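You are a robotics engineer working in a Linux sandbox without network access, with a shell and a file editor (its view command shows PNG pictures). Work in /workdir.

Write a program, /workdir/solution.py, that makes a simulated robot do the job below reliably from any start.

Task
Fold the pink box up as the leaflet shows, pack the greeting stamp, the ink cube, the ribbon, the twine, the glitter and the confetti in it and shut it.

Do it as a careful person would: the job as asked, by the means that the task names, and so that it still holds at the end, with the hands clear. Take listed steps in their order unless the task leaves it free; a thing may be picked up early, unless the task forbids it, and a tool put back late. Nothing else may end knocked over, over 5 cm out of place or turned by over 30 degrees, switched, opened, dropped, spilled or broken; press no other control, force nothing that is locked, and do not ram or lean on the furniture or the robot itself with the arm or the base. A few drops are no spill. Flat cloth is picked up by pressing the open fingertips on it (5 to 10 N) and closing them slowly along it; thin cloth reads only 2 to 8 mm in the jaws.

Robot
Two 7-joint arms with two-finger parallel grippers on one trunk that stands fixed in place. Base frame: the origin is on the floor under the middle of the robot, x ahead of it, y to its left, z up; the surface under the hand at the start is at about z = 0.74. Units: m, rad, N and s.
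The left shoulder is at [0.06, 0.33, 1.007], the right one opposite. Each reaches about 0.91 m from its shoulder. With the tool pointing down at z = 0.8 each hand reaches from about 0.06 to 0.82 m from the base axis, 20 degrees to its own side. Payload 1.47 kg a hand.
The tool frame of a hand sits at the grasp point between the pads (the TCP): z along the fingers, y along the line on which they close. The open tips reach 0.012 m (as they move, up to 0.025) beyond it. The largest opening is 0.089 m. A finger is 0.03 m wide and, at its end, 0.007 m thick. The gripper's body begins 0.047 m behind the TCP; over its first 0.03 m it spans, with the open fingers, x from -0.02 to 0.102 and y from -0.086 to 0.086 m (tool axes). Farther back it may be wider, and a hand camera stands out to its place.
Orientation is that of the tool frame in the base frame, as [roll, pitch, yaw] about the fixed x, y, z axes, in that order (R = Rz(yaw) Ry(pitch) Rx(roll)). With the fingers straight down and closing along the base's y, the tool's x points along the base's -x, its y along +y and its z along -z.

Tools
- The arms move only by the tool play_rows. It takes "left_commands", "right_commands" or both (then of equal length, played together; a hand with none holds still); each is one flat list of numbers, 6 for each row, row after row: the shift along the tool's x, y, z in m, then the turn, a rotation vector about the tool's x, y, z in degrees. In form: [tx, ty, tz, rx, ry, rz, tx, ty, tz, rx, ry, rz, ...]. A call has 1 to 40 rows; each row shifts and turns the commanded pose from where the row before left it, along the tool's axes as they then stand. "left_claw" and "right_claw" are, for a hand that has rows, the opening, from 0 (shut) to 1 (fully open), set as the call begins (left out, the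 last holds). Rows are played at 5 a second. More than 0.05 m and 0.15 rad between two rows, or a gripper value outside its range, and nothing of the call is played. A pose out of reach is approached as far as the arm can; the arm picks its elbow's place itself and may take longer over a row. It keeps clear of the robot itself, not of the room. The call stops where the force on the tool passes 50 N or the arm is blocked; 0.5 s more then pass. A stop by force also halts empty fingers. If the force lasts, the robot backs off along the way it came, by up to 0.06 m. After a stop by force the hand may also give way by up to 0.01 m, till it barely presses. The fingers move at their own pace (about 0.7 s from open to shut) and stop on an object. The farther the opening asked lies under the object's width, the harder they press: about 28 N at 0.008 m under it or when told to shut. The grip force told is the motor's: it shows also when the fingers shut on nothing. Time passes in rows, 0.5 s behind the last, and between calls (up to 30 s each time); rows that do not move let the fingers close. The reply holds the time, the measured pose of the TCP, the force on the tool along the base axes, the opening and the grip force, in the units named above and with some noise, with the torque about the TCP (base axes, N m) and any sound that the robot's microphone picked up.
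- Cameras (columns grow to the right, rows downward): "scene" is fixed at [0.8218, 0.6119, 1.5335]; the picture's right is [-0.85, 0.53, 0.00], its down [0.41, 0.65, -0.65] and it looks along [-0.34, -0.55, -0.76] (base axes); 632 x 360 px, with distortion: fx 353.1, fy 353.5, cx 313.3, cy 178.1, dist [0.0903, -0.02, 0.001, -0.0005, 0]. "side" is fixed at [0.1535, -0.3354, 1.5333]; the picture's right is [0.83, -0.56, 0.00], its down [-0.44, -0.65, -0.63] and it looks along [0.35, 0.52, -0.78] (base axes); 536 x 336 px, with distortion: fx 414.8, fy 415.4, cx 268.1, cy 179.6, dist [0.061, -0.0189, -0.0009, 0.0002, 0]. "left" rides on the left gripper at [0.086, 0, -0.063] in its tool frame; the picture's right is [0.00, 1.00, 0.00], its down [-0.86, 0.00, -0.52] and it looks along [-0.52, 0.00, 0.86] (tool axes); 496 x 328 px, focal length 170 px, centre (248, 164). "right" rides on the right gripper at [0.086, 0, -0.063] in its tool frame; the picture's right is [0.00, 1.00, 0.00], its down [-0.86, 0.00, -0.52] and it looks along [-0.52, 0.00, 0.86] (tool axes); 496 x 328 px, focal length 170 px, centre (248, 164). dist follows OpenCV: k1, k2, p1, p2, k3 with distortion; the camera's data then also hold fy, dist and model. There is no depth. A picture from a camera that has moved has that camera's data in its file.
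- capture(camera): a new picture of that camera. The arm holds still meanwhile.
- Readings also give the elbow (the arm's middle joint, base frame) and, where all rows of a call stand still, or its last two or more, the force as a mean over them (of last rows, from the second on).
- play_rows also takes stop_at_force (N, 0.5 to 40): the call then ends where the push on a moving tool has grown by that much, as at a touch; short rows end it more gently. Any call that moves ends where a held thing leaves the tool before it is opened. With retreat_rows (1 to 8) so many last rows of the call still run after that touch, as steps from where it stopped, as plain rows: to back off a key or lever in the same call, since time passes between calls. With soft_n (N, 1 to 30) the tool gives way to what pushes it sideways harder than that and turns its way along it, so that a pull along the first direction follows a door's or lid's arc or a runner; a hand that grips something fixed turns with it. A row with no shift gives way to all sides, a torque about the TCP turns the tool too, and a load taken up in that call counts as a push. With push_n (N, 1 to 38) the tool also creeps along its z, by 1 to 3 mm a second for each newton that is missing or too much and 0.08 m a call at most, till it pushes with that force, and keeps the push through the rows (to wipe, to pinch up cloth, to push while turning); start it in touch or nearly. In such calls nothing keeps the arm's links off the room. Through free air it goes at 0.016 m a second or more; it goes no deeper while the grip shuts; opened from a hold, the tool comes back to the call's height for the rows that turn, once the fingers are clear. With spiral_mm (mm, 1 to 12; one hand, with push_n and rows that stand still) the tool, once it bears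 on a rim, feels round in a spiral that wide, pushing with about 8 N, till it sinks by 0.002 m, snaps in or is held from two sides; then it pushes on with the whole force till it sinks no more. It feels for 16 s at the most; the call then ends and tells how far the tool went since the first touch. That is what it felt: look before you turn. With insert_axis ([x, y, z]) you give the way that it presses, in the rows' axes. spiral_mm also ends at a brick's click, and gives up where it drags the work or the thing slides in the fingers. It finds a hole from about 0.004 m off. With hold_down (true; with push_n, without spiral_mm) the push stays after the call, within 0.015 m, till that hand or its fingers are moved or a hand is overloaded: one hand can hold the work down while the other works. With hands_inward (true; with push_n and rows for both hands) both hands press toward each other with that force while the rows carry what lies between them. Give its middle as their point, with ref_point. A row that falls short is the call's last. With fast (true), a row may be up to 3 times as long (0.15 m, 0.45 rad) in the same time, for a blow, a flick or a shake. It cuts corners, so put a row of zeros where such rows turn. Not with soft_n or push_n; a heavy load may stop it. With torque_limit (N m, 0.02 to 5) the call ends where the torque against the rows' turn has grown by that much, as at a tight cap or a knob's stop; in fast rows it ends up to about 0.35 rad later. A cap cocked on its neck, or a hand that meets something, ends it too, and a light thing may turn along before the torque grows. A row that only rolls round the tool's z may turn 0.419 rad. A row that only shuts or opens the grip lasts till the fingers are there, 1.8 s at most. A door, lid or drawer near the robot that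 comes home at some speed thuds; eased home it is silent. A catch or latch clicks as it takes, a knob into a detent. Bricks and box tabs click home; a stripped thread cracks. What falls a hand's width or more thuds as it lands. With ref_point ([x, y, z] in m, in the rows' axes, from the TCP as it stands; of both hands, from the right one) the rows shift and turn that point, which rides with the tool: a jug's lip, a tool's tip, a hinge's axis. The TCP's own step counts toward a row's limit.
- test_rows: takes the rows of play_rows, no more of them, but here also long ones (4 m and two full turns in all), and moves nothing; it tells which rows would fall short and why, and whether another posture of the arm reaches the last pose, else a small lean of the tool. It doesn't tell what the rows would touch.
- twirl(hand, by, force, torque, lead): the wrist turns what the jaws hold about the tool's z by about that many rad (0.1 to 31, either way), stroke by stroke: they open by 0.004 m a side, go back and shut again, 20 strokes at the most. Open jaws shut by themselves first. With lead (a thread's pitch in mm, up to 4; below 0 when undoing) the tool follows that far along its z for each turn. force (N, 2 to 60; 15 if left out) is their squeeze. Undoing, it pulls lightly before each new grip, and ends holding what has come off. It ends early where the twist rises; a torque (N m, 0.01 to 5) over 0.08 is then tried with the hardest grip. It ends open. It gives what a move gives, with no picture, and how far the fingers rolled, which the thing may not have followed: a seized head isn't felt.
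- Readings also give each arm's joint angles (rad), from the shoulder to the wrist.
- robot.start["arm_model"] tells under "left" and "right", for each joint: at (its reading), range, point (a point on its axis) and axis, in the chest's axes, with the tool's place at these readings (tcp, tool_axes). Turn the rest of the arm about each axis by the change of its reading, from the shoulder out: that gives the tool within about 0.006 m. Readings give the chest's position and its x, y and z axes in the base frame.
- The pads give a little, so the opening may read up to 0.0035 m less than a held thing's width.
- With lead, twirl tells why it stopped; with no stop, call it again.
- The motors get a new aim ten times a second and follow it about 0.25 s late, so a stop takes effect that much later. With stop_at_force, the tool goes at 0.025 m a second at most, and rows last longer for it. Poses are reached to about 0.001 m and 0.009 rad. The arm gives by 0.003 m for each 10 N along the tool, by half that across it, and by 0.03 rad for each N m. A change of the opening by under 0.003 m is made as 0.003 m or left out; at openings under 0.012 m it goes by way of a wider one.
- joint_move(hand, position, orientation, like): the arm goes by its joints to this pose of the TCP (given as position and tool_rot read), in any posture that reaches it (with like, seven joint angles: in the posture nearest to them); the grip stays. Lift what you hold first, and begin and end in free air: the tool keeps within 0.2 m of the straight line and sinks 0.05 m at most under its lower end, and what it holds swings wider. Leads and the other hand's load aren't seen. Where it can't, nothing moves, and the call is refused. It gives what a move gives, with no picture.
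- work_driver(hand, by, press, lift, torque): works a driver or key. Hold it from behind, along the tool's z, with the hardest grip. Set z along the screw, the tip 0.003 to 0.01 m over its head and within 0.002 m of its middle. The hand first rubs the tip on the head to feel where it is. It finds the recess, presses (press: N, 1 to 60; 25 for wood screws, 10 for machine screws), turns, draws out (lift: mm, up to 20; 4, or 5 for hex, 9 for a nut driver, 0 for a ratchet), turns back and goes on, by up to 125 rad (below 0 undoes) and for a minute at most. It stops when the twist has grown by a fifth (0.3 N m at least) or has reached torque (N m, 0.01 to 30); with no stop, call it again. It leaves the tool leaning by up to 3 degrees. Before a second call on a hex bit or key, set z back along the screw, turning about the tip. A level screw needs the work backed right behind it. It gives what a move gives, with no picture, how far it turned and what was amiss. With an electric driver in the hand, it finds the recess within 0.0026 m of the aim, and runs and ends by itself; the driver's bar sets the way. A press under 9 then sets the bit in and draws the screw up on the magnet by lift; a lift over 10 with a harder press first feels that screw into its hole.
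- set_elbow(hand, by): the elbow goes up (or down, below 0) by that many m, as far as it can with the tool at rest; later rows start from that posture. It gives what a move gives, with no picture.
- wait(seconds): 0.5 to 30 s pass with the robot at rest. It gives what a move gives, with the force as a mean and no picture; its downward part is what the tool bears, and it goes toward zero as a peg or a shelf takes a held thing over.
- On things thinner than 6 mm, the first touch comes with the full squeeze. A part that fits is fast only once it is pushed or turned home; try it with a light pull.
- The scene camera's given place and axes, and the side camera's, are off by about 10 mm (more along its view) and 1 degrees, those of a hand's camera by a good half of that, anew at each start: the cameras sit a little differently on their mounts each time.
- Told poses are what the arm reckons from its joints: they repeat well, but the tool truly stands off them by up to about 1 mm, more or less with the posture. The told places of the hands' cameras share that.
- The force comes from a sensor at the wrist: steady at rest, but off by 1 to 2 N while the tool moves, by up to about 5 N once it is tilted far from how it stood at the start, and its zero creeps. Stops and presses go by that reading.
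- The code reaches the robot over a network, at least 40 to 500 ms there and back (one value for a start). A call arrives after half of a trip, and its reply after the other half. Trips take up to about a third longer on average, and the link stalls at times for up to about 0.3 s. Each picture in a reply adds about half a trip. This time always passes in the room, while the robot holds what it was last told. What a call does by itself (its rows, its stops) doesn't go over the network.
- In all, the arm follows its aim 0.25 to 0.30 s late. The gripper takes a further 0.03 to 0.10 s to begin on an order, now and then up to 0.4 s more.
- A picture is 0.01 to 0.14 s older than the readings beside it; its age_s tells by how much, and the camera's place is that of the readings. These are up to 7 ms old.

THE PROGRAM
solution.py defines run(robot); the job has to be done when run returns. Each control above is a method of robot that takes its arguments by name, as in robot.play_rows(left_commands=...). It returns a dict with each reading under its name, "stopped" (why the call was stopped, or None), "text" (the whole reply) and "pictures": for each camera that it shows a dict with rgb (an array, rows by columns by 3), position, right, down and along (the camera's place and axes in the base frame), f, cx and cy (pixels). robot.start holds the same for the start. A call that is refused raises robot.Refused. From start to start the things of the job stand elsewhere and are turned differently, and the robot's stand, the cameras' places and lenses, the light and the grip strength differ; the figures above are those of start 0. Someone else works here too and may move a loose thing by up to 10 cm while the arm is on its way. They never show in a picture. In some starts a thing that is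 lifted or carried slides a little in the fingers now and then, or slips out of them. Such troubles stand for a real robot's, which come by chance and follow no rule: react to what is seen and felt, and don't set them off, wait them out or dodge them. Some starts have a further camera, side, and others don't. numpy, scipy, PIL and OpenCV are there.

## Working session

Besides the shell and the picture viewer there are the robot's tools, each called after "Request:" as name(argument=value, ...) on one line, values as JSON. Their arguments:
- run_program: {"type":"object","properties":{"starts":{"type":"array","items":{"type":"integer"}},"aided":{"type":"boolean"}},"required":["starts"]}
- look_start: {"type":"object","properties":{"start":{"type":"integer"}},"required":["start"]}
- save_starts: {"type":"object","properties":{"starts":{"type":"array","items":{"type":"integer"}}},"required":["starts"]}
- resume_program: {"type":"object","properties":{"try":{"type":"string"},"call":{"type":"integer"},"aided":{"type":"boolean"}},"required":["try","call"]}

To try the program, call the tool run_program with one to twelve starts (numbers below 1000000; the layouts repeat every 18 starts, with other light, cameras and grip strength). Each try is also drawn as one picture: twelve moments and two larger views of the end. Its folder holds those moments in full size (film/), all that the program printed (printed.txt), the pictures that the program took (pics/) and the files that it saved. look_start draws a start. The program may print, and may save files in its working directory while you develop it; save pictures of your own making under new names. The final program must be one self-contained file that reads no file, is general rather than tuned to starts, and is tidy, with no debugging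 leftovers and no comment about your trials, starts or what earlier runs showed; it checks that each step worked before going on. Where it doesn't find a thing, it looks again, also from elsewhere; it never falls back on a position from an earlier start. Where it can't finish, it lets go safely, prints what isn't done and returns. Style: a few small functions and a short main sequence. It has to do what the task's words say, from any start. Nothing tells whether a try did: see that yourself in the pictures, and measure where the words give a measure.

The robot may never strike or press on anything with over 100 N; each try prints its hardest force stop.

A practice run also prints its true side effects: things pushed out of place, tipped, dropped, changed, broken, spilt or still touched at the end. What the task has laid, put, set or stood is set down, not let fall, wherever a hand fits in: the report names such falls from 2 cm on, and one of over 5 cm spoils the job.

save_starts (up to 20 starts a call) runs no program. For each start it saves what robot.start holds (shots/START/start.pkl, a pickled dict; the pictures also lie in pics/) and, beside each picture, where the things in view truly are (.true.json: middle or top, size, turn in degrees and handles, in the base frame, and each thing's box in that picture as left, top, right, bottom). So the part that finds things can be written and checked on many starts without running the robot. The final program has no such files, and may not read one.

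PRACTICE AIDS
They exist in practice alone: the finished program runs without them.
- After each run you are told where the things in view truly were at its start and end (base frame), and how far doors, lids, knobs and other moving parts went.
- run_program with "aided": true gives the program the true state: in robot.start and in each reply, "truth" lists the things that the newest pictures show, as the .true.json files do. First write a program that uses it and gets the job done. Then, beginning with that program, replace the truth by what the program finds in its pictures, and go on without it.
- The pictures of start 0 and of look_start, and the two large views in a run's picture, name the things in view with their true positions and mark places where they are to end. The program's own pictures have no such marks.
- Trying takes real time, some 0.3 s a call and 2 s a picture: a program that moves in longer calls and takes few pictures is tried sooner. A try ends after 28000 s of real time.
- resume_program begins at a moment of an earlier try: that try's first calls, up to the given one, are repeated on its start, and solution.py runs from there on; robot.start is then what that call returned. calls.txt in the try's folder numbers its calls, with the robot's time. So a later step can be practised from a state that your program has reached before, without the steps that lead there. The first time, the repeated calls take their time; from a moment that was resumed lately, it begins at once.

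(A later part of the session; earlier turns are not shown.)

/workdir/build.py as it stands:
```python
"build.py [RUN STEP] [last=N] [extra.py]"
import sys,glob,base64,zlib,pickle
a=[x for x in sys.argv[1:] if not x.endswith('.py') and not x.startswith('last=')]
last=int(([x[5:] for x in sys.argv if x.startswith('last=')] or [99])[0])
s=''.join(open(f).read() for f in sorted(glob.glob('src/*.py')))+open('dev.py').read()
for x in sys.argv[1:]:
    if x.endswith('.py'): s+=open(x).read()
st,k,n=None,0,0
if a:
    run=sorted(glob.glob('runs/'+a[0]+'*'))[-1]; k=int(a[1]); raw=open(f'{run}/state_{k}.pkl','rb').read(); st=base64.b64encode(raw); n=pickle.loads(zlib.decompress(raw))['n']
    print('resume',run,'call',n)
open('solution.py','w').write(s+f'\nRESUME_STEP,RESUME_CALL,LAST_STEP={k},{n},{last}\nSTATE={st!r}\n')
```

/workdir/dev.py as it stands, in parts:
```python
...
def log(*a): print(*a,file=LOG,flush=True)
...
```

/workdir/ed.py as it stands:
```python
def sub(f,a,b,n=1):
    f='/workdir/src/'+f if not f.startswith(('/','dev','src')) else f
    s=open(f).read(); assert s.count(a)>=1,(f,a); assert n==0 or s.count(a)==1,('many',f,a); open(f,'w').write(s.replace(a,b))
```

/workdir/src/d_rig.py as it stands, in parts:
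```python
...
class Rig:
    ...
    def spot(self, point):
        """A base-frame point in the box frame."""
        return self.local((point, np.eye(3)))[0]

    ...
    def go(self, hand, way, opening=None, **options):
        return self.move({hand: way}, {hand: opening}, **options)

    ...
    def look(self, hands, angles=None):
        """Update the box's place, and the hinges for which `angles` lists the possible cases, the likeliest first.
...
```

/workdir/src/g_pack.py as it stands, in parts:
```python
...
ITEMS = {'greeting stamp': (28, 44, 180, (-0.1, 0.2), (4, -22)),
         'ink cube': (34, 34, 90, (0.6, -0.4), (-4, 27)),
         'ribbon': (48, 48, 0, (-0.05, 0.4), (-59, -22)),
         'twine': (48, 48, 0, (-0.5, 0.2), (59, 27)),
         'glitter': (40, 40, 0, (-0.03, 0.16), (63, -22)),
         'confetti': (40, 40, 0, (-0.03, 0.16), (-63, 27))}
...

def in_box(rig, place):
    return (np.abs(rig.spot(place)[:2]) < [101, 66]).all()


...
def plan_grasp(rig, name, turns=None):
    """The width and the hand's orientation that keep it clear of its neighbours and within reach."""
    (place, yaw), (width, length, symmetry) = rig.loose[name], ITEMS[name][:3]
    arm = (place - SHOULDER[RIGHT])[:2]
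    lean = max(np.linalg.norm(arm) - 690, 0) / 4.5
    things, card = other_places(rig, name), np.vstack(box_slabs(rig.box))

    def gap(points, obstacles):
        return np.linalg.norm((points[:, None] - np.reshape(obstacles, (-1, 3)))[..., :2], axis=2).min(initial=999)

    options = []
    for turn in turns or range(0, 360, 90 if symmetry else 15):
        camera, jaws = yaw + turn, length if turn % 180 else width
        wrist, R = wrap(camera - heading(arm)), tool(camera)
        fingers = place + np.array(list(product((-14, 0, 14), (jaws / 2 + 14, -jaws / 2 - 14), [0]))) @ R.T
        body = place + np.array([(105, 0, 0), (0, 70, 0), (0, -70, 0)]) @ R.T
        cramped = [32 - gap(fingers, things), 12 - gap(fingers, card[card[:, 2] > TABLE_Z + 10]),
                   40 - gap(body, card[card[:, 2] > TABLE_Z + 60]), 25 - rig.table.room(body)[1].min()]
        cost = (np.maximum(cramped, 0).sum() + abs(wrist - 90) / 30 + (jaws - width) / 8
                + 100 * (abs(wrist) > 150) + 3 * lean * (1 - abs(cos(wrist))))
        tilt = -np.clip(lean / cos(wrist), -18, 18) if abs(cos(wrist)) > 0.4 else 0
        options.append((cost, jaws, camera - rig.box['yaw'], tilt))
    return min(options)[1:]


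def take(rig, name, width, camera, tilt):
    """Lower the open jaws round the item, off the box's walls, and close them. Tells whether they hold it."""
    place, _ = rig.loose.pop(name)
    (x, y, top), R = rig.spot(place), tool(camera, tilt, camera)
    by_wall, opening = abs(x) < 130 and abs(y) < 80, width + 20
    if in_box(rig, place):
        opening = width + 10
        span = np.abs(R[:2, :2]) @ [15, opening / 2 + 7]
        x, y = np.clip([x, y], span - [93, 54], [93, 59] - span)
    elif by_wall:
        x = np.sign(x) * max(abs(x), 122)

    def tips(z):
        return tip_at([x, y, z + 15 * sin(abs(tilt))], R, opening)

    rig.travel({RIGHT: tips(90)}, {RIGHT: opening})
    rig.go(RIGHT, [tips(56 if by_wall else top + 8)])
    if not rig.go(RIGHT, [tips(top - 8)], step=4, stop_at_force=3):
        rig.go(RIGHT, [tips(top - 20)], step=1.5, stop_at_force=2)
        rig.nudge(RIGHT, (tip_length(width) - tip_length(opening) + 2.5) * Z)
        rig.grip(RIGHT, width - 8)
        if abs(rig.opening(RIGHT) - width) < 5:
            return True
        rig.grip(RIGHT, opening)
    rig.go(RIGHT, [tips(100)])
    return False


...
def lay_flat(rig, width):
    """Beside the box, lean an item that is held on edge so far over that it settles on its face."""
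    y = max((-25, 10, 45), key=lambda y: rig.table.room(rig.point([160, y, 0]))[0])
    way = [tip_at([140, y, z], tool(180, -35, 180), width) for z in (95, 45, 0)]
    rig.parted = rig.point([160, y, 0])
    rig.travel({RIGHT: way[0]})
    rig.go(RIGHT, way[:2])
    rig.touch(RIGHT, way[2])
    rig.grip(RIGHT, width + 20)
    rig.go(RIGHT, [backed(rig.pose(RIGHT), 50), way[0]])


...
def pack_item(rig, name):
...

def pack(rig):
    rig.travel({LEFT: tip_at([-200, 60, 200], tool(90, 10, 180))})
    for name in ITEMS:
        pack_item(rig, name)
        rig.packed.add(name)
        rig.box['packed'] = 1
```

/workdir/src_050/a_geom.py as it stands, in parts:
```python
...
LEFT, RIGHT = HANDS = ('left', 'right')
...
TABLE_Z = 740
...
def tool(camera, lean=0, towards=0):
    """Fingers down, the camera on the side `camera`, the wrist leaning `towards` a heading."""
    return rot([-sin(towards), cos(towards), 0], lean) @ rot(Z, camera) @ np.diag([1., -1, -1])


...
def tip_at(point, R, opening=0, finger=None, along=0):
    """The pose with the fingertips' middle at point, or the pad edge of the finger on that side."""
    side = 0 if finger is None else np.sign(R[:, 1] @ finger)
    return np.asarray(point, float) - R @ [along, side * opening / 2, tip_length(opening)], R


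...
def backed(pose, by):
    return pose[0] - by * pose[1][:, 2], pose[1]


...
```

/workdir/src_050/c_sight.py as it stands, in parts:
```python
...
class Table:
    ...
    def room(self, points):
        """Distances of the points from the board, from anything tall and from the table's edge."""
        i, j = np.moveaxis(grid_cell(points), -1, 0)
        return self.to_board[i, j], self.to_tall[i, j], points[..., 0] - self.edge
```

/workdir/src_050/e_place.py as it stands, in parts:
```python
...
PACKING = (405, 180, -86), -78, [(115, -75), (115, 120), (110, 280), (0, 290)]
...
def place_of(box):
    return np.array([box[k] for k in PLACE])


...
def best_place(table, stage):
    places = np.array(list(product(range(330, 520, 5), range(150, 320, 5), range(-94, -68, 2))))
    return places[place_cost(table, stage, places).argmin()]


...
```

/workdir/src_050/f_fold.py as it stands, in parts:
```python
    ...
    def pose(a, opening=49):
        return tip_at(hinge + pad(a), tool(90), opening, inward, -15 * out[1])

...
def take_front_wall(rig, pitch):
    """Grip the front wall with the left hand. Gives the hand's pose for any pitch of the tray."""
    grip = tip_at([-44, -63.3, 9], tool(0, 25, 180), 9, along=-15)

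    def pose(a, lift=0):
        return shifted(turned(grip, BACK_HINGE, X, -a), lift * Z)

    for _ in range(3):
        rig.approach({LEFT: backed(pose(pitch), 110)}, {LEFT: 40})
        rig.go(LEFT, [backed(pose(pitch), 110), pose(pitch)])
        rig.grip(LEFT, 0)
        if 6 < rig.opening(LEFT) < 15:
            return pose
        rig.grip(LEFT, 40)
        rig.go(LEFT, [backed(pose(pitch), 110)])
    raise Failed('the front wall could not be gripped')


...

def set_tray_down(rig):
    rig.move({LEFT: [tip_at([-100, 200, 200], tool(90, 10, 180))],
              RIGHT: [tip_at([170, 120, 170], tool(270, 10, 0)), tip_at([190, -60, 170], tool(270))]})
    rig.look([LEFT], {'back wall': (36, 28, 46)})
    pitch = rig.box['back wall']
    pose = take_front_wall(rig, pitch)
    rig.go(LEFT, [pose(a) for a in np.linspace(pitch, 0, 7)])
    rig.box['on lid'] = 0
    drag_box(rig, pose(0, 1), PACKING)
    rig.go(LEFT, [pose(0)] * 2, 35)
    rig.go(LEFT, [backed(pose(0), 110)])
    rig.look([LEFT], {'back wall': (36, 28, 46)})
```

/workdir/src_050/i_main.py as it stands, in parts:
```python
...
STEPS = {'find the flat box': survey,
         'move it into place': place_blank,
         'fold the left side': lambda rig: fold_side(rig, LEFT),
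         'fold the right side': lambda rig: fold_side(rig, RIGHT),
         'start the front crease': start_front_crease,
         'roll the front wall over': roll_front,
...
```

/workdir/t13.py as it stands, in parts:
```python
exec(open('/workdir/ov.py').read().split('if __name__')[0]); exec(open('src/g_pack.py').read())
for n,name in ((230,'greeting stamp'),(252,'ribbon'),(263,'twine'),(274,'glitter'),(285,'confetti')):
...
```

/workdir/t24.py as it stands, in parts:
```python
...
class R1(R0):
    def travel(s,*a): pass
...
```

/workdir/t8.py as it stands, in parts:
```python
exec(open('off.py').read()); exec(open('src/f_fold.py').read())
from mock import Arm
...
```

```bash
cd /workdir; python3 sm.py 055 | cut -c1-900; grep -n "^== " runs/055_start87/log.txt; awk '/^== 10/{p=1} p' runs/055_start87/log.txt | grep -E "look|\[" | cut -c1-170 | head -40; tail -4 runs/055_start87/log.txt
```

```text
## start72 |0@0 |1@14 426,223,-42 |2@26 460,184,-86 look45:d3[-4,2|0]0.031 (ls80) (lbe92lfe50) |3@63 (rs84) (rbe91rfe49) |4@100 |5@113 (fw18) |6@129 look137:d4[-4,0|0]0.049 |7@155 |8@167 395,185,-86 (rw95) (lw95) (f65) |9@227 (bw37) (bw29) |10@238 404,180,-86 look254:d2[1,0|0]0.085 |11@508 (bw36) (l67) 521:left (bw92l90f90) |end@528
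## start74 |0@0 |1@14 522,199,-72 |2@26 469,205,-86 (ls83) (lbe90lfe47) |3@63 (rs84) (rbe93rfe47) |4@100 |5@113 (fw16) |6@129 |7@155 |8@167 395,190,-86 look188:d3[-1,-1|0]0.122 (rw95) (lw95) (f65) |9@227 (bw37) (bw29) |10@238 434,180,-90 look254:d4[-1,-2|0]0.101 |11@406 (bw36) (l68) 419:left (bw86l91f90) |end@426
## start77 |0@0 |1@14 544,279,-25 |2@38 424,231,-78 (ls81) (lbe92lfe49) |3@75 (rs83) (rbe93rfe46) |4@112 |5@125 (fw17) |6@141 |7@167 |8@179 370,215,-76 (rw95) (lw95) (f66) |9@239 (bw36) (bw30) |10@250 396,199,-82 look283:d3[1,-1|0]0.084  sight 382 glit ('43,-79', 27, '')  sight 400 conf ('183,-128', 27, '') |11@435 (bw36) (l67) 447:left 449:left (bw89l90f90) |end@456
## start78 |0@0 |1@14 601,200,-50 |2@26 470,184,-88 (ls82) (lbe91lfe49) |3@63 (rs83) (rbe94rfe45) |4@100 |5@113 (fw17) |6@129 |7@155 |8@167 395,185,-86 (rw95) (lw96) (f65) |9@227 (bw37) (bw32) |10@238 440,180,-89 
   !FAILED Failed('the ribbon could not be packed') 

## start79 |0@0 |1@14 484,142,-83 |2@26 459,185,-86 (ls82) (lbe93lfe51) |3@63 (rs83) (rbe91rfe47) |4@100 |5@113 (fw18) |6@129 |7@155 |8@167 395,185,-86 (rw95) (lw95) (f63) |9@227 (bw35) (bw30) |10@238 403,178,-86  sight 332 glit ('-52,76', 27, '')  sight 350 conf ('222,-429', 27, '') |11@366 (bw34) (l68) 378:left (bw87l92f90) |end@386
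## start81 |0@0 |1@14 427,137,-10 |2@26 416,178,-88 (ls82) 49:left (lbe93lfe49) |3@64 (rs82) (rbe92rfe49) |4@101 |5@114 (fw17) |6@130 |7@156 |8@168 380,185,-86 (rw95) (lw99) (f67) |9@228 (bw36) (bw35) |10@239 403,179,-86 look358:d220[18,-30|-7]0.084 
   !359 R 36,-87,63 e95,-65,0 q-1.9,-1.3,2.7,0.4,0.4,1.4,-2.3 gre(-85,-83,66) ink(-93,-36,66) rib(38,-85,66) [-89,-61|0 t1] right hand out of reach, approached as far as the 
 
   !FAILED Failed('the right hand did not get where it should') 

## start82 |0@0 |1@14 386,184,-96 |2@26 459,185,-86 (ls83) (lbe92lfe49) |3@63 (rs1) (rs82) (rbe94rfe50) |4@111 |5@124 (fw13) |6@140 |7@166 |8@178 395,185,-86 (rw95) (lw95) (f67) |9@238 (bw36) (bw27) |10@249 404,180,-87 
   !FAILED Failed('the greeting stamp could not be packed') 

## start85 |0@0 |1@14 572,281,41 |2@50 460,184,-86 (ls84) (lbe93lfe52) |3@87 (rs83) (rbe92rfe47) |4@124 |5@137 (fw17) |6@153 |7@179 |8@191 395,185,-86 (rw95) (lw95) (f66) |9@251 (bw36) (bw28) |10@262 403,181,-86 look278:d1[1,1|0]0.120 look314:d1[2,1|0]0.073  sight 358 glit ('41,84', 27, '')  sight 414 conf ('200,-314', 27, '') |11@430 (bw35) (l67) 443:left (bw89l90f90) |end@450
## start87 |0@0 |1@14 464,158,-107 |2@38 454,191,-86 (ls82) (lbe91lfe49) |3@75 (rs83) (rbe92rfe48) |4@112 |5@125 (fw17) |6@141 |7@168 |8@180 395,185,-86 (rw95) (lw100) (f66) |9@240 (bw36) (bw33) |10@251 403,178,-86 look298:d74[1,-1|0]0.061  sight 361 glit ('22,90', 27, '')  sight 379 conf ('66,-414', 27, '') 
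   !388 R -53,26,62 e7,-1,0 q0.9,1.3,0.5,0.4,-0.5,1.5,-1.9 gli(-54,27,70) right hand out of reach, approached as far as the arm can: row 6 (row 6: the arm is stretched; short
 |11@424 (bw34) 
   !428 R 3,-90,123 e3,-8,90 right hand out of reach, approached as far as the arm can: row 1 (row 1: the arm would meet the other arm; short by 0.003 m and 0.
 
   !FAILED Failed('the right hand did not get where it should') 

## start88 |0@0 |1@14 478,109,-261 |2@62 405,185,-86 (ls81) (lbe93lfe51) |3@99 (rs83) (rbe93rfe47) |4@136 148:F-1,-8,35 |5@149 (fw14) |6@165 |7@191 |8@203 370,185,-86 (rw95) (lw99) (f67) |9@263 (bw37) (bw34) |10@274 403,179,-85 |11@431 (bw36) (l68) 444:left (bw88l90f90) |end@451
1:== 0 find the flat box (call 0, t=0) at 0,0,0 [464,157|-107]
8:== 1 move it into place (call 14, t=19) at 464,158,-107 [1,0|0]
29:== 2 fold the left side (call 38, t=66) at 454,191,-86 [1,1|0]
65:== 3 fold the right side (call 75, t=131) at 455,190,-86 [0,0|0]
101:== 4 start the front crease (call 112, t=195) at 456,193,-86 [1,0|0]
114:== 5 roll the front wall over (call 125, t=219) at 456,192,-86 [0,1|0]
130:== 6 lock the front wall (call 141, t=247) at 459,192,-86 [1,0|0]
158:== 7 raise the back wall (call 168, t=292) at 458,194,-85 [1,-3|0]
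171:== 8 crease the wings and the flap (call 180, t=316) at 395,185,-86 
230:== 9 set the tray down (call 240, t=434) at 397,185,-86 [0,1|1 t38]
242:== 10 pack the supplies (call 251, t=453) at 403,178,-86 [0,2|0]
405:== 11 shut the lid (call 424, t=836) at 438,211,-98 [-1,0|0]
== 10 pack the supplies (call 251, t=453) at 403,178,-86 [0,2|0]
277 R 133,-24,30 e0,1,3 F1,1,3 [6,14|0 t28]
278 R 133,-24,21 F1,0,3 [30,23|-12 t63] STOP
280 R 98,-47,221 w89 [-29,38|-12]
  look  275R  281R  283R  285R  287R  298R  d74 [1,-1|0] mis 0.061 0.6s
  look  300R  d1 [0,-1|0] mis 0.044 0.2s
  look  307R  318R  d1 [0,0|0] mis 0.024 0.2s
  look  325R  336R  d1 [0,-1|1] mis 0.052 0.2s
340 R -59,-22,6 w55 ink(-7,26,12) rib(-63,-23,12) [-2,-1|0]
  look  343R  354R  d4 [1,0|0] mis 0.024 0.2s
  look  361R  372R  d2 [0,-1|0] mis 0.025 0.2s
376 R 63,-22,6 w47 [2,-1|1]
  look  398R  404R  406R  408R  410R  419R  d3 [0,0|0] mis 0.046 0.2s
423 R -63,27,18 w46 [-1,0|0]
== 11 shut the lid (call 424, t=836) at 438,211,-98 [-1,0|0]
  look  426L  427R  d4 [2,-1|1] mis 0.049 back wall:34 0.4s
425 L 0,266,171 w69 q0.0,0.8,0.4,1.1,-0.3,1.3,1.8 R 0,-89,123 w0 q0.9,0.6,0.4,1.6,-0.7,1.1,-1.3
  look  426L  427R  d4 [2,-1|1] mis 0.049 back wall:34 0.4s
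428 R 3,-90,123 e3,-8,90 right hand out of reach, approached as far as the arm can: row 1 (row 1: the arm would meet the other arm; short by 0.003 m and 0.
FAILED Failed('the right hand did not get where it should') 
```

```bash
cd /workdir; grep -H "^== 1[01]" runs/04[3-9]*/log.txt runs/05*/log.txt | sed -e 's/runs\///' -e 's/\/log.txt:==//' -e 's/(call.*) at//' | awk '{printf "%s %s %s | ", $1,$2,$6; if ($2==11) print ""}' | cut -c1-140
```

```text
043_start19 10 403,179,-86 | 043_start19 11 404,178,-86 | 
043_start33 10 404,179,-85 | 043_start33 11 404,181,-86 | 
043_start34 10 404,178,-85 | 043_start34 11 404,177,-86 | 
044_start21 10 403,177,-86 | 044_start21 11 402,176,-86 | 
044_start24 10 433,176,-90 | 044_start24 11 445,164,-96 | 
044_start31 10 404,179,-86 | 044_start31 11 406,176,-86 | 
044_start35 10 401,178,-86 | 044_start35 11 401,181,-86 | 
045_start25 10 405,181,-87 | 045_start25 11 405,179,-86 | 
045_start26 10 402,180,-87 | 045_start26 11 402,181,-87 | 
045_start27 10 401,180,-86 | 045_start27 11 402,177,-86 | 
045_start28 10 404,178,-86 | 045_start28 11 405,179,-86 | 
045_start29 10 432,179,-86 | 045_start32 10 405,178,-86 | 045_start32 11 404,176,-86 | 
046_start29 10 432,179,-86 | 047_start18 10 404,181,-86 | 047_start18 11 405,176,-86 | 
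047_start20 10 437,178,-90 | 047_start20 11 436,179,-90 | 
047_start23 10 395,192,-82 | 047_start23 11 394,190,-82 | 
047_start24 10 439,178,-90 | 047_start24 11 439,177,-90 | 
047_start29 10 434,178,-86 | 047_start29 11 435,175,-86 | 
047_start30 10 438,180,-89 | 047_start30 11 439,181,-90 | 
047_start32 10 404,179,-86 | 047_start32 11 403,174,-86 | 
047_start36 10 403,180,-86 | 047_start36 11 404,180,-86 | 
048_start23 10 394,196,-82 | 048_start23 11 394,192,-82 | 
049_start36 11 404,180,-86 | 
050_start37 10 402,178,-86 | 050_start37 11 403,180,-86 | 
050_start38 10 433,181,-86 | 050_start39 10 402,179,-85 | 050_start39 11 401,182,-86 | 
050_start41 10 392,193,-82 | 050_start41 11 391,193,-82 | 
050_start42 10 432,181,-86 | 050_start42 11 435,181,-86 | 
050_start43 10 404,180,-86 | 050_start43 11 406,183,-86 | 
050_start45 10 403,181,-86 | 050_start45 11 405,175,-86 | 
050_start46 10 403,180,-86 | 050_start46 11 404,181,-86 | 
050_start49 10 402,178,-86 | 050_start49 11 403,178,-86 | 
050_start51 10 403,181,-86 | 050_start51 11 404,179,-86 | 
050_start52 10 407,181,-86 | 050_start52 11 405,180,-86 | 
050_start53 10 404,179,-86 | 050_start53 11 404,178,-86 | 
051_start39 11 401,182,-86 | 
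052_start23 11 394,190,-82 | 
053_start39 10 402,179,-85 | 054_start54 10 404,179,-85 | 054_start55 10 404,178,-86 | 054_start55 11 404,180,-86 | 
054_start56 10 433,181,-86 | 054_start57 10 405,179,-86 | 054_start57 11 406,178,-86 | 
054_start58 10 403,177,-86 | 054_start59 10 404,189,-80 | 054_start60 10 438,179,-90 | 054_start62 10 404,180,-86 | 054_start62 11 404,180,-
054_start65 10 434,180,-85 | 054_start65 11 430,181,-86 | 
054_start66 10 438,182,-90 | 054_start66 11 440,182,-90 | 
054_start68 10 403,180,-86 | 054_start71 10 404,181,-86 | 055_start72 10 404,180,-86 | 055_start72 11 403,177,-86 | 
055_start74 10 434,180,-90 | 055_start74 11 435,176,-90 | 
055_start77 10 396,199,-82 | 055_start77 11 395,202,-83 | 
055_start78 10 440,180,-89 | 055_start79 10 403,178,-86 | 055_start79 11 404,180,-87 | 
055_start81 10 403,179,-86 | 055_start82 10 404,180,-87 | 055_start85 10 403,181,-86 | 055_start85 11 402,183,-86 | 
055_start87 10 403,178,-86 | 055_start87 11 438,211,-98 | 
055_start88 10 403,179,-85 | 055_start88 11 404,182,-86 | 
```

```bash
cd /workdir; for d in runs/04[3-9]* runs/05*; do awk -v d=$d '/^== /{st=$2} /^  look/{for(i=1;i<=NF;i++) if($i ~ /^d[0-9]+$/ && substr($i,2)+0>11) print d, "step",st, $(i-1),$i,$(i+1)}' $d/log.txt 2>/dev/null; done; ls runs/055_start87; cat runs/055_start87/printed.txt | tail -20 | cut -c1-300
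```

```text
runs/043_start21 step 1 26R d153 [0,1|0]
runs/043_start21 step 1 50R d20 [0,0|0]
runs/043_start30 step 1 38R d22 [0,4|0]
runs/044_start18 step 1 26R d36 [0,1|0]
runs/044_start20 step 1 26R d22 [1,5|1]
runs/044_start21 step 1 26R d36 [0,0|0]
runs/044_start21 step 1 38R d21 [0,1|2]
runs/044_start24 step 1 26R d132 [-1,-1|0]
runs/044_start24 step 10 291R d18 [-2,-2|-1]
runs/044_start31 step 1 26R d57 [0,0|-1]
runs/044_start31 step 1 38R d65 [0,0|0]
runs/045_start18 step 1 26R d139 [0,0|0]
runs/045_start18 step 1 38R d141 [1,0|0]
runs/045_start18 step 1 50R d144 [1,1|0]
runs/045_start18 step 1 62R d146 [1,1|0]
runs/045_start18 step 1 74R d147 [1,0|0]
runs/045_start18 step 1 86R d147 [0,1|0]
runs/045_start18 step 1 98R d78 [0,0|0]
runs/045_start18 step 1 110R d80 [0,0|0]
runs/045_start18 step 1 122R d83 [0,0|0]
runs/045_start20 step 1 26R d84 [1,-1|0]
runs/045_start20 step 1 38R d83 [1,0|0]
runs/045_start20 step 1 50R d83 [0,0|0]
runs/045_start20 step 1 62R d83 [1,0|1]
runs/045_start23 step 1 38R d71 [1,0|0]
runs/045_start23 step 1 50R d71 [1,1|0]
runs/045_start23 step 1 62R d71 [1,0|0]
runs/045_start23 step 1 74R d71 [0,0|0]
runs/045_start23 step 1 86R d71 [1,0|0]
runs/045_start23 step 1 98R d72 [1,0|0]
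runs/045_start23 step 1 110R d71 [0,-1|0]
runs/045_start24 step 1 26R d205 [-1,-1|0]
runs/045_start24 step 1 38R d203 [-1,-1|0]
runs/045_start24 step 1 50R d202 [-1,-1|0]
runs/045_start24 step 1 62R d201 [-1,-2|0]
runs/045_start24 step 1 74R d200 [-1,-1|1]
runs/045_start24 step 1 86R d198 [-2,-1|0]
runs/045_start24 step 1 98R d197 [-1,-2|0]
runs/045_start24 step 1 110R d196 [-1,-1|1]
runs/045_start24 step 1 122R d23 [1,13|2]
runs/045_start26 step 1 26R d22 [1,0|0]
runs/045_start28 step 1 26R d94 [0,-1|0]
runs/045_start29 step 1 26R d129 [-1,0|0]
runs/045_start29 step 1 38R d130 [-2,0|0]
runs/045_start32 step 1 26R d228 [0,-1|0]
runs/045_start32 step 1 50R d121 [-1,-1|0]
runs/045_start32 step 1 62R d122 [-2,-1|-1]
runs/047_start23 step 11 367R d93 [-1,0|0]
runs/047_start24 step 11 356R d80 [-1,-1|0]
runs/047_start36 step 1 26R d36 [1,-1|0]
runs/055_start81 step 10 358R d220 [18,-30|-7
runs/055_start87 step 10 298R d74 [1,-1|0]
calls.txt
film
film.png
log.txt
pics
printed.txt
shot_004.pkl
shot_005.pkl
shot_007.pkl
shot_008.pkl
shot_010.pkl
shot_011.pkl
shot_013.pkl
shot_014.pkl
shot_016.pkl
shot_017.pkl
shot_025.pkl
shot_026.pkl
shot_028.pkl
shot_029.pkl
shot_037.pkl
shot_038.pkl
shot_040.pkl
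shot_041.pkl
shot_046.pkl
shot_057.pkl
shot_074.pkl
shot_075.pkl
shot_077.pkl
shot_078.pkl
shot_083.pkl
shot_094.pkl
shot_111.pkl
shot_112.pkl
shot_115.pkl
shot_116.pkl
shot_128.pkl
shot_135.pkl
shot_136.pkl
shot_149.pkl
shot_172.pkl
shot_183.pkl
shot_184.pkl
shot_189.pkl
shot_201.pkl
shot_206.pkl
shot_207.pkl
shot_212.pkl
shot_224.pkl
shot_237.pkl
shot_242.pkl
shot_244.pkl
shot_251.pkl
shot_254.pkl
shot_256.pkl
shot_269.pkl
shot_271.pkl
shot_273.pkl
shot_275.pkl
shot_281.pkl
shot_283.pkl
shot_285.pkl
shot_287.pkl
shot_298.pkl
shot_300.pkl
shot_307.pkl
shot_318.pkl
shot_325.pkl
shot_336.pkl
shot_343.pkl
shot_354.pkl
shot_361.pkl
shot_372.pkl
shot_379.pkl
shot_392.pkl
shot_394.pkl
shot_396.pkl
shot_398.pkl
shot_404.pkl
shot_406.pkl
shot_408.pkl
shot_410.pkl
shot_419.pkl
shot_426.pkl
shot_427.pkl
solution.py
state_0.pkl
state_1.pkl
state_10.pkl
state_11.pkl
state_2.pkl
state_3.pkl
state_4.pkl
state_5.pkl
state_6.pkl
state_7.pkl
state_8.pkl
state_9.pkl
FAILED 11 shut the lid the right hand did not get where it should call 428
```

```bash
cd /workdir; awk '/^== 10/{p=1} p' runs/044_start24/log.txt | grep -E "look|\[|==" | cut -c1-190 | head -40; echo; grep -E "^  sight" runs/04[3-9]*/log.txt runs/050*/log.txt | grep -v -E "glit|conf" | grep -v -E "'-?[0-4],-?[0-4]'" | head; sed -n '/^275/,/^281/p;/FALLEN 275/,/^280/p' runs/055_start87/log.txt | cut -c1-200
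```

```text
== 10 pack the supplies (call 245, t=421) at 433,176,-90 [-1,0|0]
  look  248R  250R  259R  d2 [-1,-2|1] mis 0.075 0.5s
262 R 5,-23,5 gre(4,-24,13) [-1,-2|0] STOP
  look  266R  275R  d1 [-1,0|0] mis 0.016 0.1s
281 R 232,213,110 w88 gre(8,-15,12) ink(2,31,12) rlw=78 [5,8|-3]
  look  282R  291R  d18 [-2,-2|-1] mis 0.055 0.2s
  look  293R  d1 [-2,-2|0] mis 0.053 0.2s
296 R -59,-21,5 rib(-60,-22,13) [-2,-1|0] STOP
297 R -59,-21,6 w55 [-2,-2|0]
299 R 292,260,109 w88 gre(4,-22,12) ink(-4,24,12) rlw=75 rib(-57,-17,12) [2,3|-1]
  look  300R  309R  311R  320R  d7 [1,0|1] mis 0.021 0.1s
324 R 59,27,6 w55 [2,0|0]
325 R 59,26,91 [2,-1|0]
  look  327R  336R  d2 [0,-2|0] mis 0.032 0.1s
340 R 63,-22,6 w47 [1,-2|1]
  look  343R  345R  347R  356R  d3 [-1,-1|1] mis 0.025 0.2s
360 R -63,28,6 w47 [-2,-1|1]
== 11 shut the lid (call 361, t=610) at 445,164,-96 [-2,-1|1]

runs/045_start29/log.txt:  sight 277 gree None
runs/045_start29/log.txt:  sight 279 gree None
runs/045_start29/log.txt:  sight 279 ink  None
runs/045_start29/log.txt:  sight 279 ribb None
runs/045_start29/log.txt:  sight 279 twin None
runs/045_start29/log.txt:  sight 281 gree None
runs/045_start29/log.txt:  sight 281 ribb None
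runs/045_start29/log.txt:  sight 281 twin None
runs/045_start29/log.txt:  sight 283 gree None
runs/045_start29/log.txt:  sight 285 gree None
  FALLEN 275 gree 416,58,740 0.59 (42, None) ('0,1,0', 'true', '135,-25,9', 180, -135.0)
276 R 133,-25,90 w49
277 R 133,-24,30 e0,1,3 F1,1,3 [6,14|0 t28]
278 R 133,-24,21 F1,0,3 [30,23|-12 t63] STOP
279 R 133,-25,99
280 R 98,-47,221 w89 [-29,38|-12]
```

```bash
cd /workdir; cat > t25.py <<'E'
import glob,re,pickle,numpy as np,os
for d in sorted(glob.glob('runs/04[3-9]*')+glob.glob('runs/05*')):
    if not os.path.exists(d+'/log.txt'): continue
    st=None; out=[]
    for l in open(d+'/log.txt'):
        m=re.match(r'== (\w+)',l)
        if m: st=m[1]; continue
        mv=re.findall(r'(gre|ink|rib|twi|gli|con)\((-?\d+),(-?\d+),(-?\d+)\)',l)
        if mv and st not in('10','11'): out.append((st,l.split()[0],mv))
        elif mv and st=='10':
            for k,x,y,z in mv:
                if int(x)>150 and int(z)<22 and 'DROP' not in l: out.append((st,l.split()[0:2],k,x,y,z))
    if out and d[5:8] not in('054','055','053'): print(d,out[:6])
E
python3 t25.py | cut -c1-330; for d in runs/04[3-9]* runs/05*; do grep -m2 -E "^== [01] " $d/log.txt 2>/dev/null | tr '\n' ' ' | sed -E 's/== 0[^[]*\[([^]]*)\].*at (.*)/\1  \2/' | awk -v d=$d 'NF{print d,$0}'; done | awk '{split($2,a,/[,|]/); split($3,b,/,/); if ((a[1]-b[1])^2+(a[2]-b[2])^2>40) print}' | head
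```

```text
runs/043_start21 [('1', '34', [('con', '8', '-281', '17'), ('gli', '49', '-363', '17'), ('gre', '126', '-320', '17'), ('ink', '81', '-242', '17'), ('rib', '-32', '-400', '17'), ('twi', '-73', '-317', '17')])]
runs/044_start24 [('10', ['301', 'R'], 'twi', '245', '224', '17'), ('10', ['302', 'R'], 'twi', '233', '217', '17')]
runs/045_start27 [('10', ['241', 'R'], 'gre', '357', '175', '17'), ('10', ['242', 'R'], 'gre', '337', '176', '17')]
runs/045_start28 [('10', ['275', 'R'], 'ink', '429', '214', '18')]
runs/045_start29 [('10', ['271', 'R'], 'gre', '191', '9', '9')]
runs/047_start29 [('10', ['258', 'R'], 'ink', '379', '185', '17')]
runs/047_start30 [('10', ['302', 'R'], 'twi', '330', '99', '17')]
runs/047_start36 [('10', ['257', 'R'], 'gre', '249', '77', '18')]
runs/050_start38 [('10', ['244', 'R'], 'gre', '334', '257', '18'), ('10', ['245', 'R'], 'gre', '318', '244', '17')]
runs/050_start41 [('10', ['344', 'R'], 'gli', '214', '149', '17')]
runs/050_start49 [('10', ['272', 'R'], 'gre', '432', '227', '18'), ('10', ['306', 'R'], 'rib', '248', '38', '9')]
runs/050_start52 [('10', ['333', 'R'], 'twi', '466', '-89', '18')]
```

```bash
cd /workdir; cat > e3.py <<'E'
from ed import sub
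sub('g_pack.py','''def in_box(rig, place):
    return (np.abs(rig.spot(place)[:2]) < [101, 66]).all()
''','''def outside_by(rig, place):
    """How far a place is outside the box's walls; negative inside them."""
    return (np.abs(rig.spot(place)[:2]) - [101, 66]).max()


def in_box(rig, place):
    return outside_by(rig, place) < 0
''')
sub('g_pack.py','''        cramped = [32 - gap(fingers, things), 12 - gap(fingers, card[card[:, 2] > TABLE_Z + 10]),
                   40 - gap(body, card[card[:, 2] > TABLE_Z + 60]), 25 - rig.table.room(body)[1].min()]
''','''        cramped = [32 - gap(fingers, things), 12 - gap(fingers, card[card[:, 2] > TABLE_Z + 10]),
                   40 - gap(body, card[card[:, 2] > TABLE_Z + 60]), 25 - rig.table.room(body)[1].min(),
                   0 if in_box(rig, place) else 25 - min(outside_by(rig, finger) for finger in fingers)]
''')
sub('g_pack.py','''    by_wall, opening = abs(x) < 130 and abs(y) < 80, width + 20
    if in_box(rig, place):
        opening = width + 10
        span = np.abs(R[:2, :2]) @ [15, opening / 2 + 7]
        x, y = np.clip([x, y], span - [93, 54], [93, 59] - span)
    elif by_wall:
        x = np.sign(x) * max(abs(x), 122)
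''','''    by_wall, opening = outside_by(rig, place) < 50, width + (10 if in_box(rig, place) else 20)
    span = np.abs(R[:2, :2]) @ [15, opening / 2 + 7]
    if in_box(rig, place):
        x, y = np.clip([x, y], span - [93, 54], [93, 59] - span)
    elif abs(y) < 80:
        x = np.sign(x) * max(abs(x), 107 + span[0])
''')
sub('g_pack.py','''    way = [tip_at([140, y, z], tool(180, -35, 180), width) for z in (95, 45, 0)]''',
'''    way = [tip_at([150, y, z], tool(180, -45, 180), width) for z in (95, 45, 0)]''')
sub('g_pack.py','''def pack(rig):
    rig.travel({LEFT: tip_at([-200, 60, 200], tool(90, 10, 180))})
    for name in ITEMS:
        pack_item(rig, name)
        rig.packed.add(name)
        rig.box['packed'] = 1
''','''def pack(rig):
    for name in ITEMS:
        pack_item(rig, name)
        rig.packed.add(name)
        rig.box['packed'] = 1
        if (np.abs(place_of(rig.box) - best_place(rig.table, PACKING)) > [25, 20, 7]).any():
            set_tray_down(rig)
''')
sub('f_fold.py','''    grip = tip_at([-44, -63.3, 9], tool(0, 25, 180), 9, along=-15)''','''    grip = tip_at([-44, -63.3, 28 if rig.packed else 9], tool(0, 25, 180), 9, along=-15)''')
sub('f_fold.py','''def set_tray_down(rig):
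''','''def set_tray_down(rig):
    """Put the tray on its base, where both hands reach it, and take the left hand out of the way."""
''')
sub('f_fold.py','''    pitch = rig.box['back wall']
''','''    pitch = rig.box['back wall'] * rig.box['on lid']
''')
sub('f_fold.py','''    rig.go(LEFT, [backed(pose(0), 110)])
    rig.look([LEFT], {'back wall': (36, 28, 46)})
''','''    rig.go(LEFT, [backed(pose(0), 110)])
    rig.look([LEFT], {'back wall': (36, 28, 46)})
    rig.travel({LEFT: tip_at([-200, 60, 200], tool(90, 10, 180))})
''')
E
python3 e3.py; cat > x_back.py <<'E'

_shut=STEPS['shut the lid']
def _again(rig):
    set_tray_down(rig); _shut(rig)
STEPS['shut the lid']=_again
E
python3 build.py 055_start87 11 x_back.py
```

```text
resume runs/055_start87 call 424
```

Request:
resume_program(try="055_start87", call=424, aided=true)

```text
start 87: the program ran to its end; ended at 891 s after 32 calls; force stops 0; side effects: none; picture: runs/056_start87/film.png
truly, at the start (base frame, m): pink box middle [0.464, 0.157, 0.741], turned -107.0 degrees; greeting stamp middle [0.562, -0.281, 0.757], turned 82.0 degrees; pink box inside top [0.466, 0.156, 0.743], turned -107.0 degrees; ink cube middle [0.579, -0.192, 0.757], turned 68.0 degrees; ribbon middle [0.389, -0.237, 0.757], turned 67.0 degrees; twine middle [0.412, -0.147, 0.757], turned 85.0 degrees; glitter middle [0.476, -0.262, 0.757], turned 83.0 degrees; confetti middle [0.498, -0.173, 0.757], turned 69.0 degrees; pink box right side middle [0.428, 0.037, 0.741], turned to 0.0 degrees (shut 90.0, open 0.0); pink box right front ear middle [0.34, 0.063, 0.741], turned to -0.0 degrees (shut 90.0, open 0.0); project board middle [0.486, -0.215, 0.744], turned 76.0 degrees; pink box front wall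 middle [0.378, 0.183, 0.741], turned to -0.0 degrees (shut 90.0, open 0.0); pink box right back ear middle [0.514, 0.011, 0.741], turned to 0.0 degrees (shut 90.0, open 0.0); pink box wall top middle [0.352, 0.19, 0.741], turned to -0.0 degrees (shut 90.0, open 0.0); pink box inner wall middle [0.327, 0.198, 0.741], turned to -0.0 degrees (shut 90.0, open 0.0); pink box back wall middle [0.551, 0.131, 0.741], turned to -0.0 degrees (shut 90.0, open 0.0)
truly, at the end (base frame, m): pink box middle [0.405, 0.179, 0.741], turned -86.0 degrees; greeting stamp middle [0.384, 0.174, 0.752], turned 4.0 degrees; pink box inside top [0.406, 0.18, 0.743], turned -86.0 degrees; ink cube middle [0.431, 0.184, 0.752], turned -176.0 degrees; ribbon middle [0.379, 0.238, 0.752], turned 143.0 degrees; twine middle [0.436, 0.125, 0.752], turned 149.0 degrees; glitter middle [0.429, 0.245, 0.752], turned 141.0 degrees; confetti middle [0.388, 0.116, 0.752], turned 148.0 degrees; pink box wall top middle [0.341, 0.175, 0.789], turned to 81.9 degrees (shut 90.0, open 0.0); pink box lid flap middle [0.35, 0.176, 0.776], turned to 89.1 degrees (shut 90.0, open 0.0); pink box front wall middle [0.338, 0.175, 0.765], turned to 89.4 degrees (shut 90.0, open 0.0); pink box inner wall middle [0.345, 0.175, 0.766], turned to 97.2 degrees (shut 90.0, open 0.0); pink box lid middle [0.412, 0.18, 0.792], turned to 89.9 degrees (shut 90.0, open 0.0); pink box left front ear middle [0.337, 0.248, 0.766], turned to 89.6 degrees (shut 90.0, open 0.0); pink box back wall middle [0.472, 0.184, 0.765], turned to 87.1 degrees (shut 90.0, open 0.0); pink box right front ear middle [0.346, 0.103, 0.765], turned to 89.6 degrees (shut 90.0, open 0.0)
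truly, parts that move: pink box right side turns from 90 (shut) to 0 (open) degrees: 0 at the start, 0 to 138 on the way, 89.2 at the end; pink box right front ear turns from 90 (shut) to 0 (open) degrees: -0 at the start, -7.3 to 98.4 on the way, 89.6 at the end; pink box front wall turns from 90 (shut) to 0 (open) degrees: -0 at the start, -0 to 90.6 on the way, 89.4 at the end; pink box right back ear turns from 90 (shut) to 0 (open) degrees: 0 at the start, -7.2 to 172 on the way, 89.3 at the end; pink box wall top turns from 90 (shut) to 0 (open) degrees: -0 at the start, -0 to 98.2 on the way, 81.9 at the end; pink box inner wall turns from 90 (shut) to 0 (open) degrees: -0 at the start, -0 to 108.5 on the way, 97.2 at the end; pink box back wall turns from 90 (shut) to 0 (open) degrees: -0 at the start, -0.4 to 90.5 on the way, 87.1 at the end; pink box left front ear turns from 90 (shut) to 0 (open) degrees: -0 at the start, -10 to 99.7 on the way, 89.6 at the end
DONE
```

```bash
cd /workdir; cat src/*.py > solution.py; python3 -m pyflakes solution.py 2>&1 | head; python3 - <<'E'
import ast,re
s=open('/workdir/solution.py').read()
print(len(s.split('\n')),'lines; long:',[(i+1,len(l)) for i,l in enumerate(s.split('\n')) if len(l)>120])
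t=ast.parse(s)
names=[n.name for n in ast.walk(t) if isinstance(n,ast.FunctionDef)]+[x.id for n in t.body if isinstance(n,ast.Assign) for tg in n.targets for x in ast.walk(tg) if isinstance(x,ast.Name)]
print('unused',[n for n in names if len(re.findall(r'\b'+n+r'\b',s))<2])
print('longest',sorted([(n.end_lineno-n.lineno+1,n.name) for n in ast.walk(t) if isinstance(n,ast.FunctionDef)])[-8:])
E
cp solution.py final_1.py
```

```text
python3.13: No module named pyflakes
1416 lines; long: [(765, 121)]
unused ['run']
longest [(25, 'fit'), (25, 'take'), (26, 'slide_blank'), (26, 'start_front_crease'), (31, 'put_in'), (33, 'lock_front'), (33, 'roll_front'), (41, 'bring_lid_down')]
```

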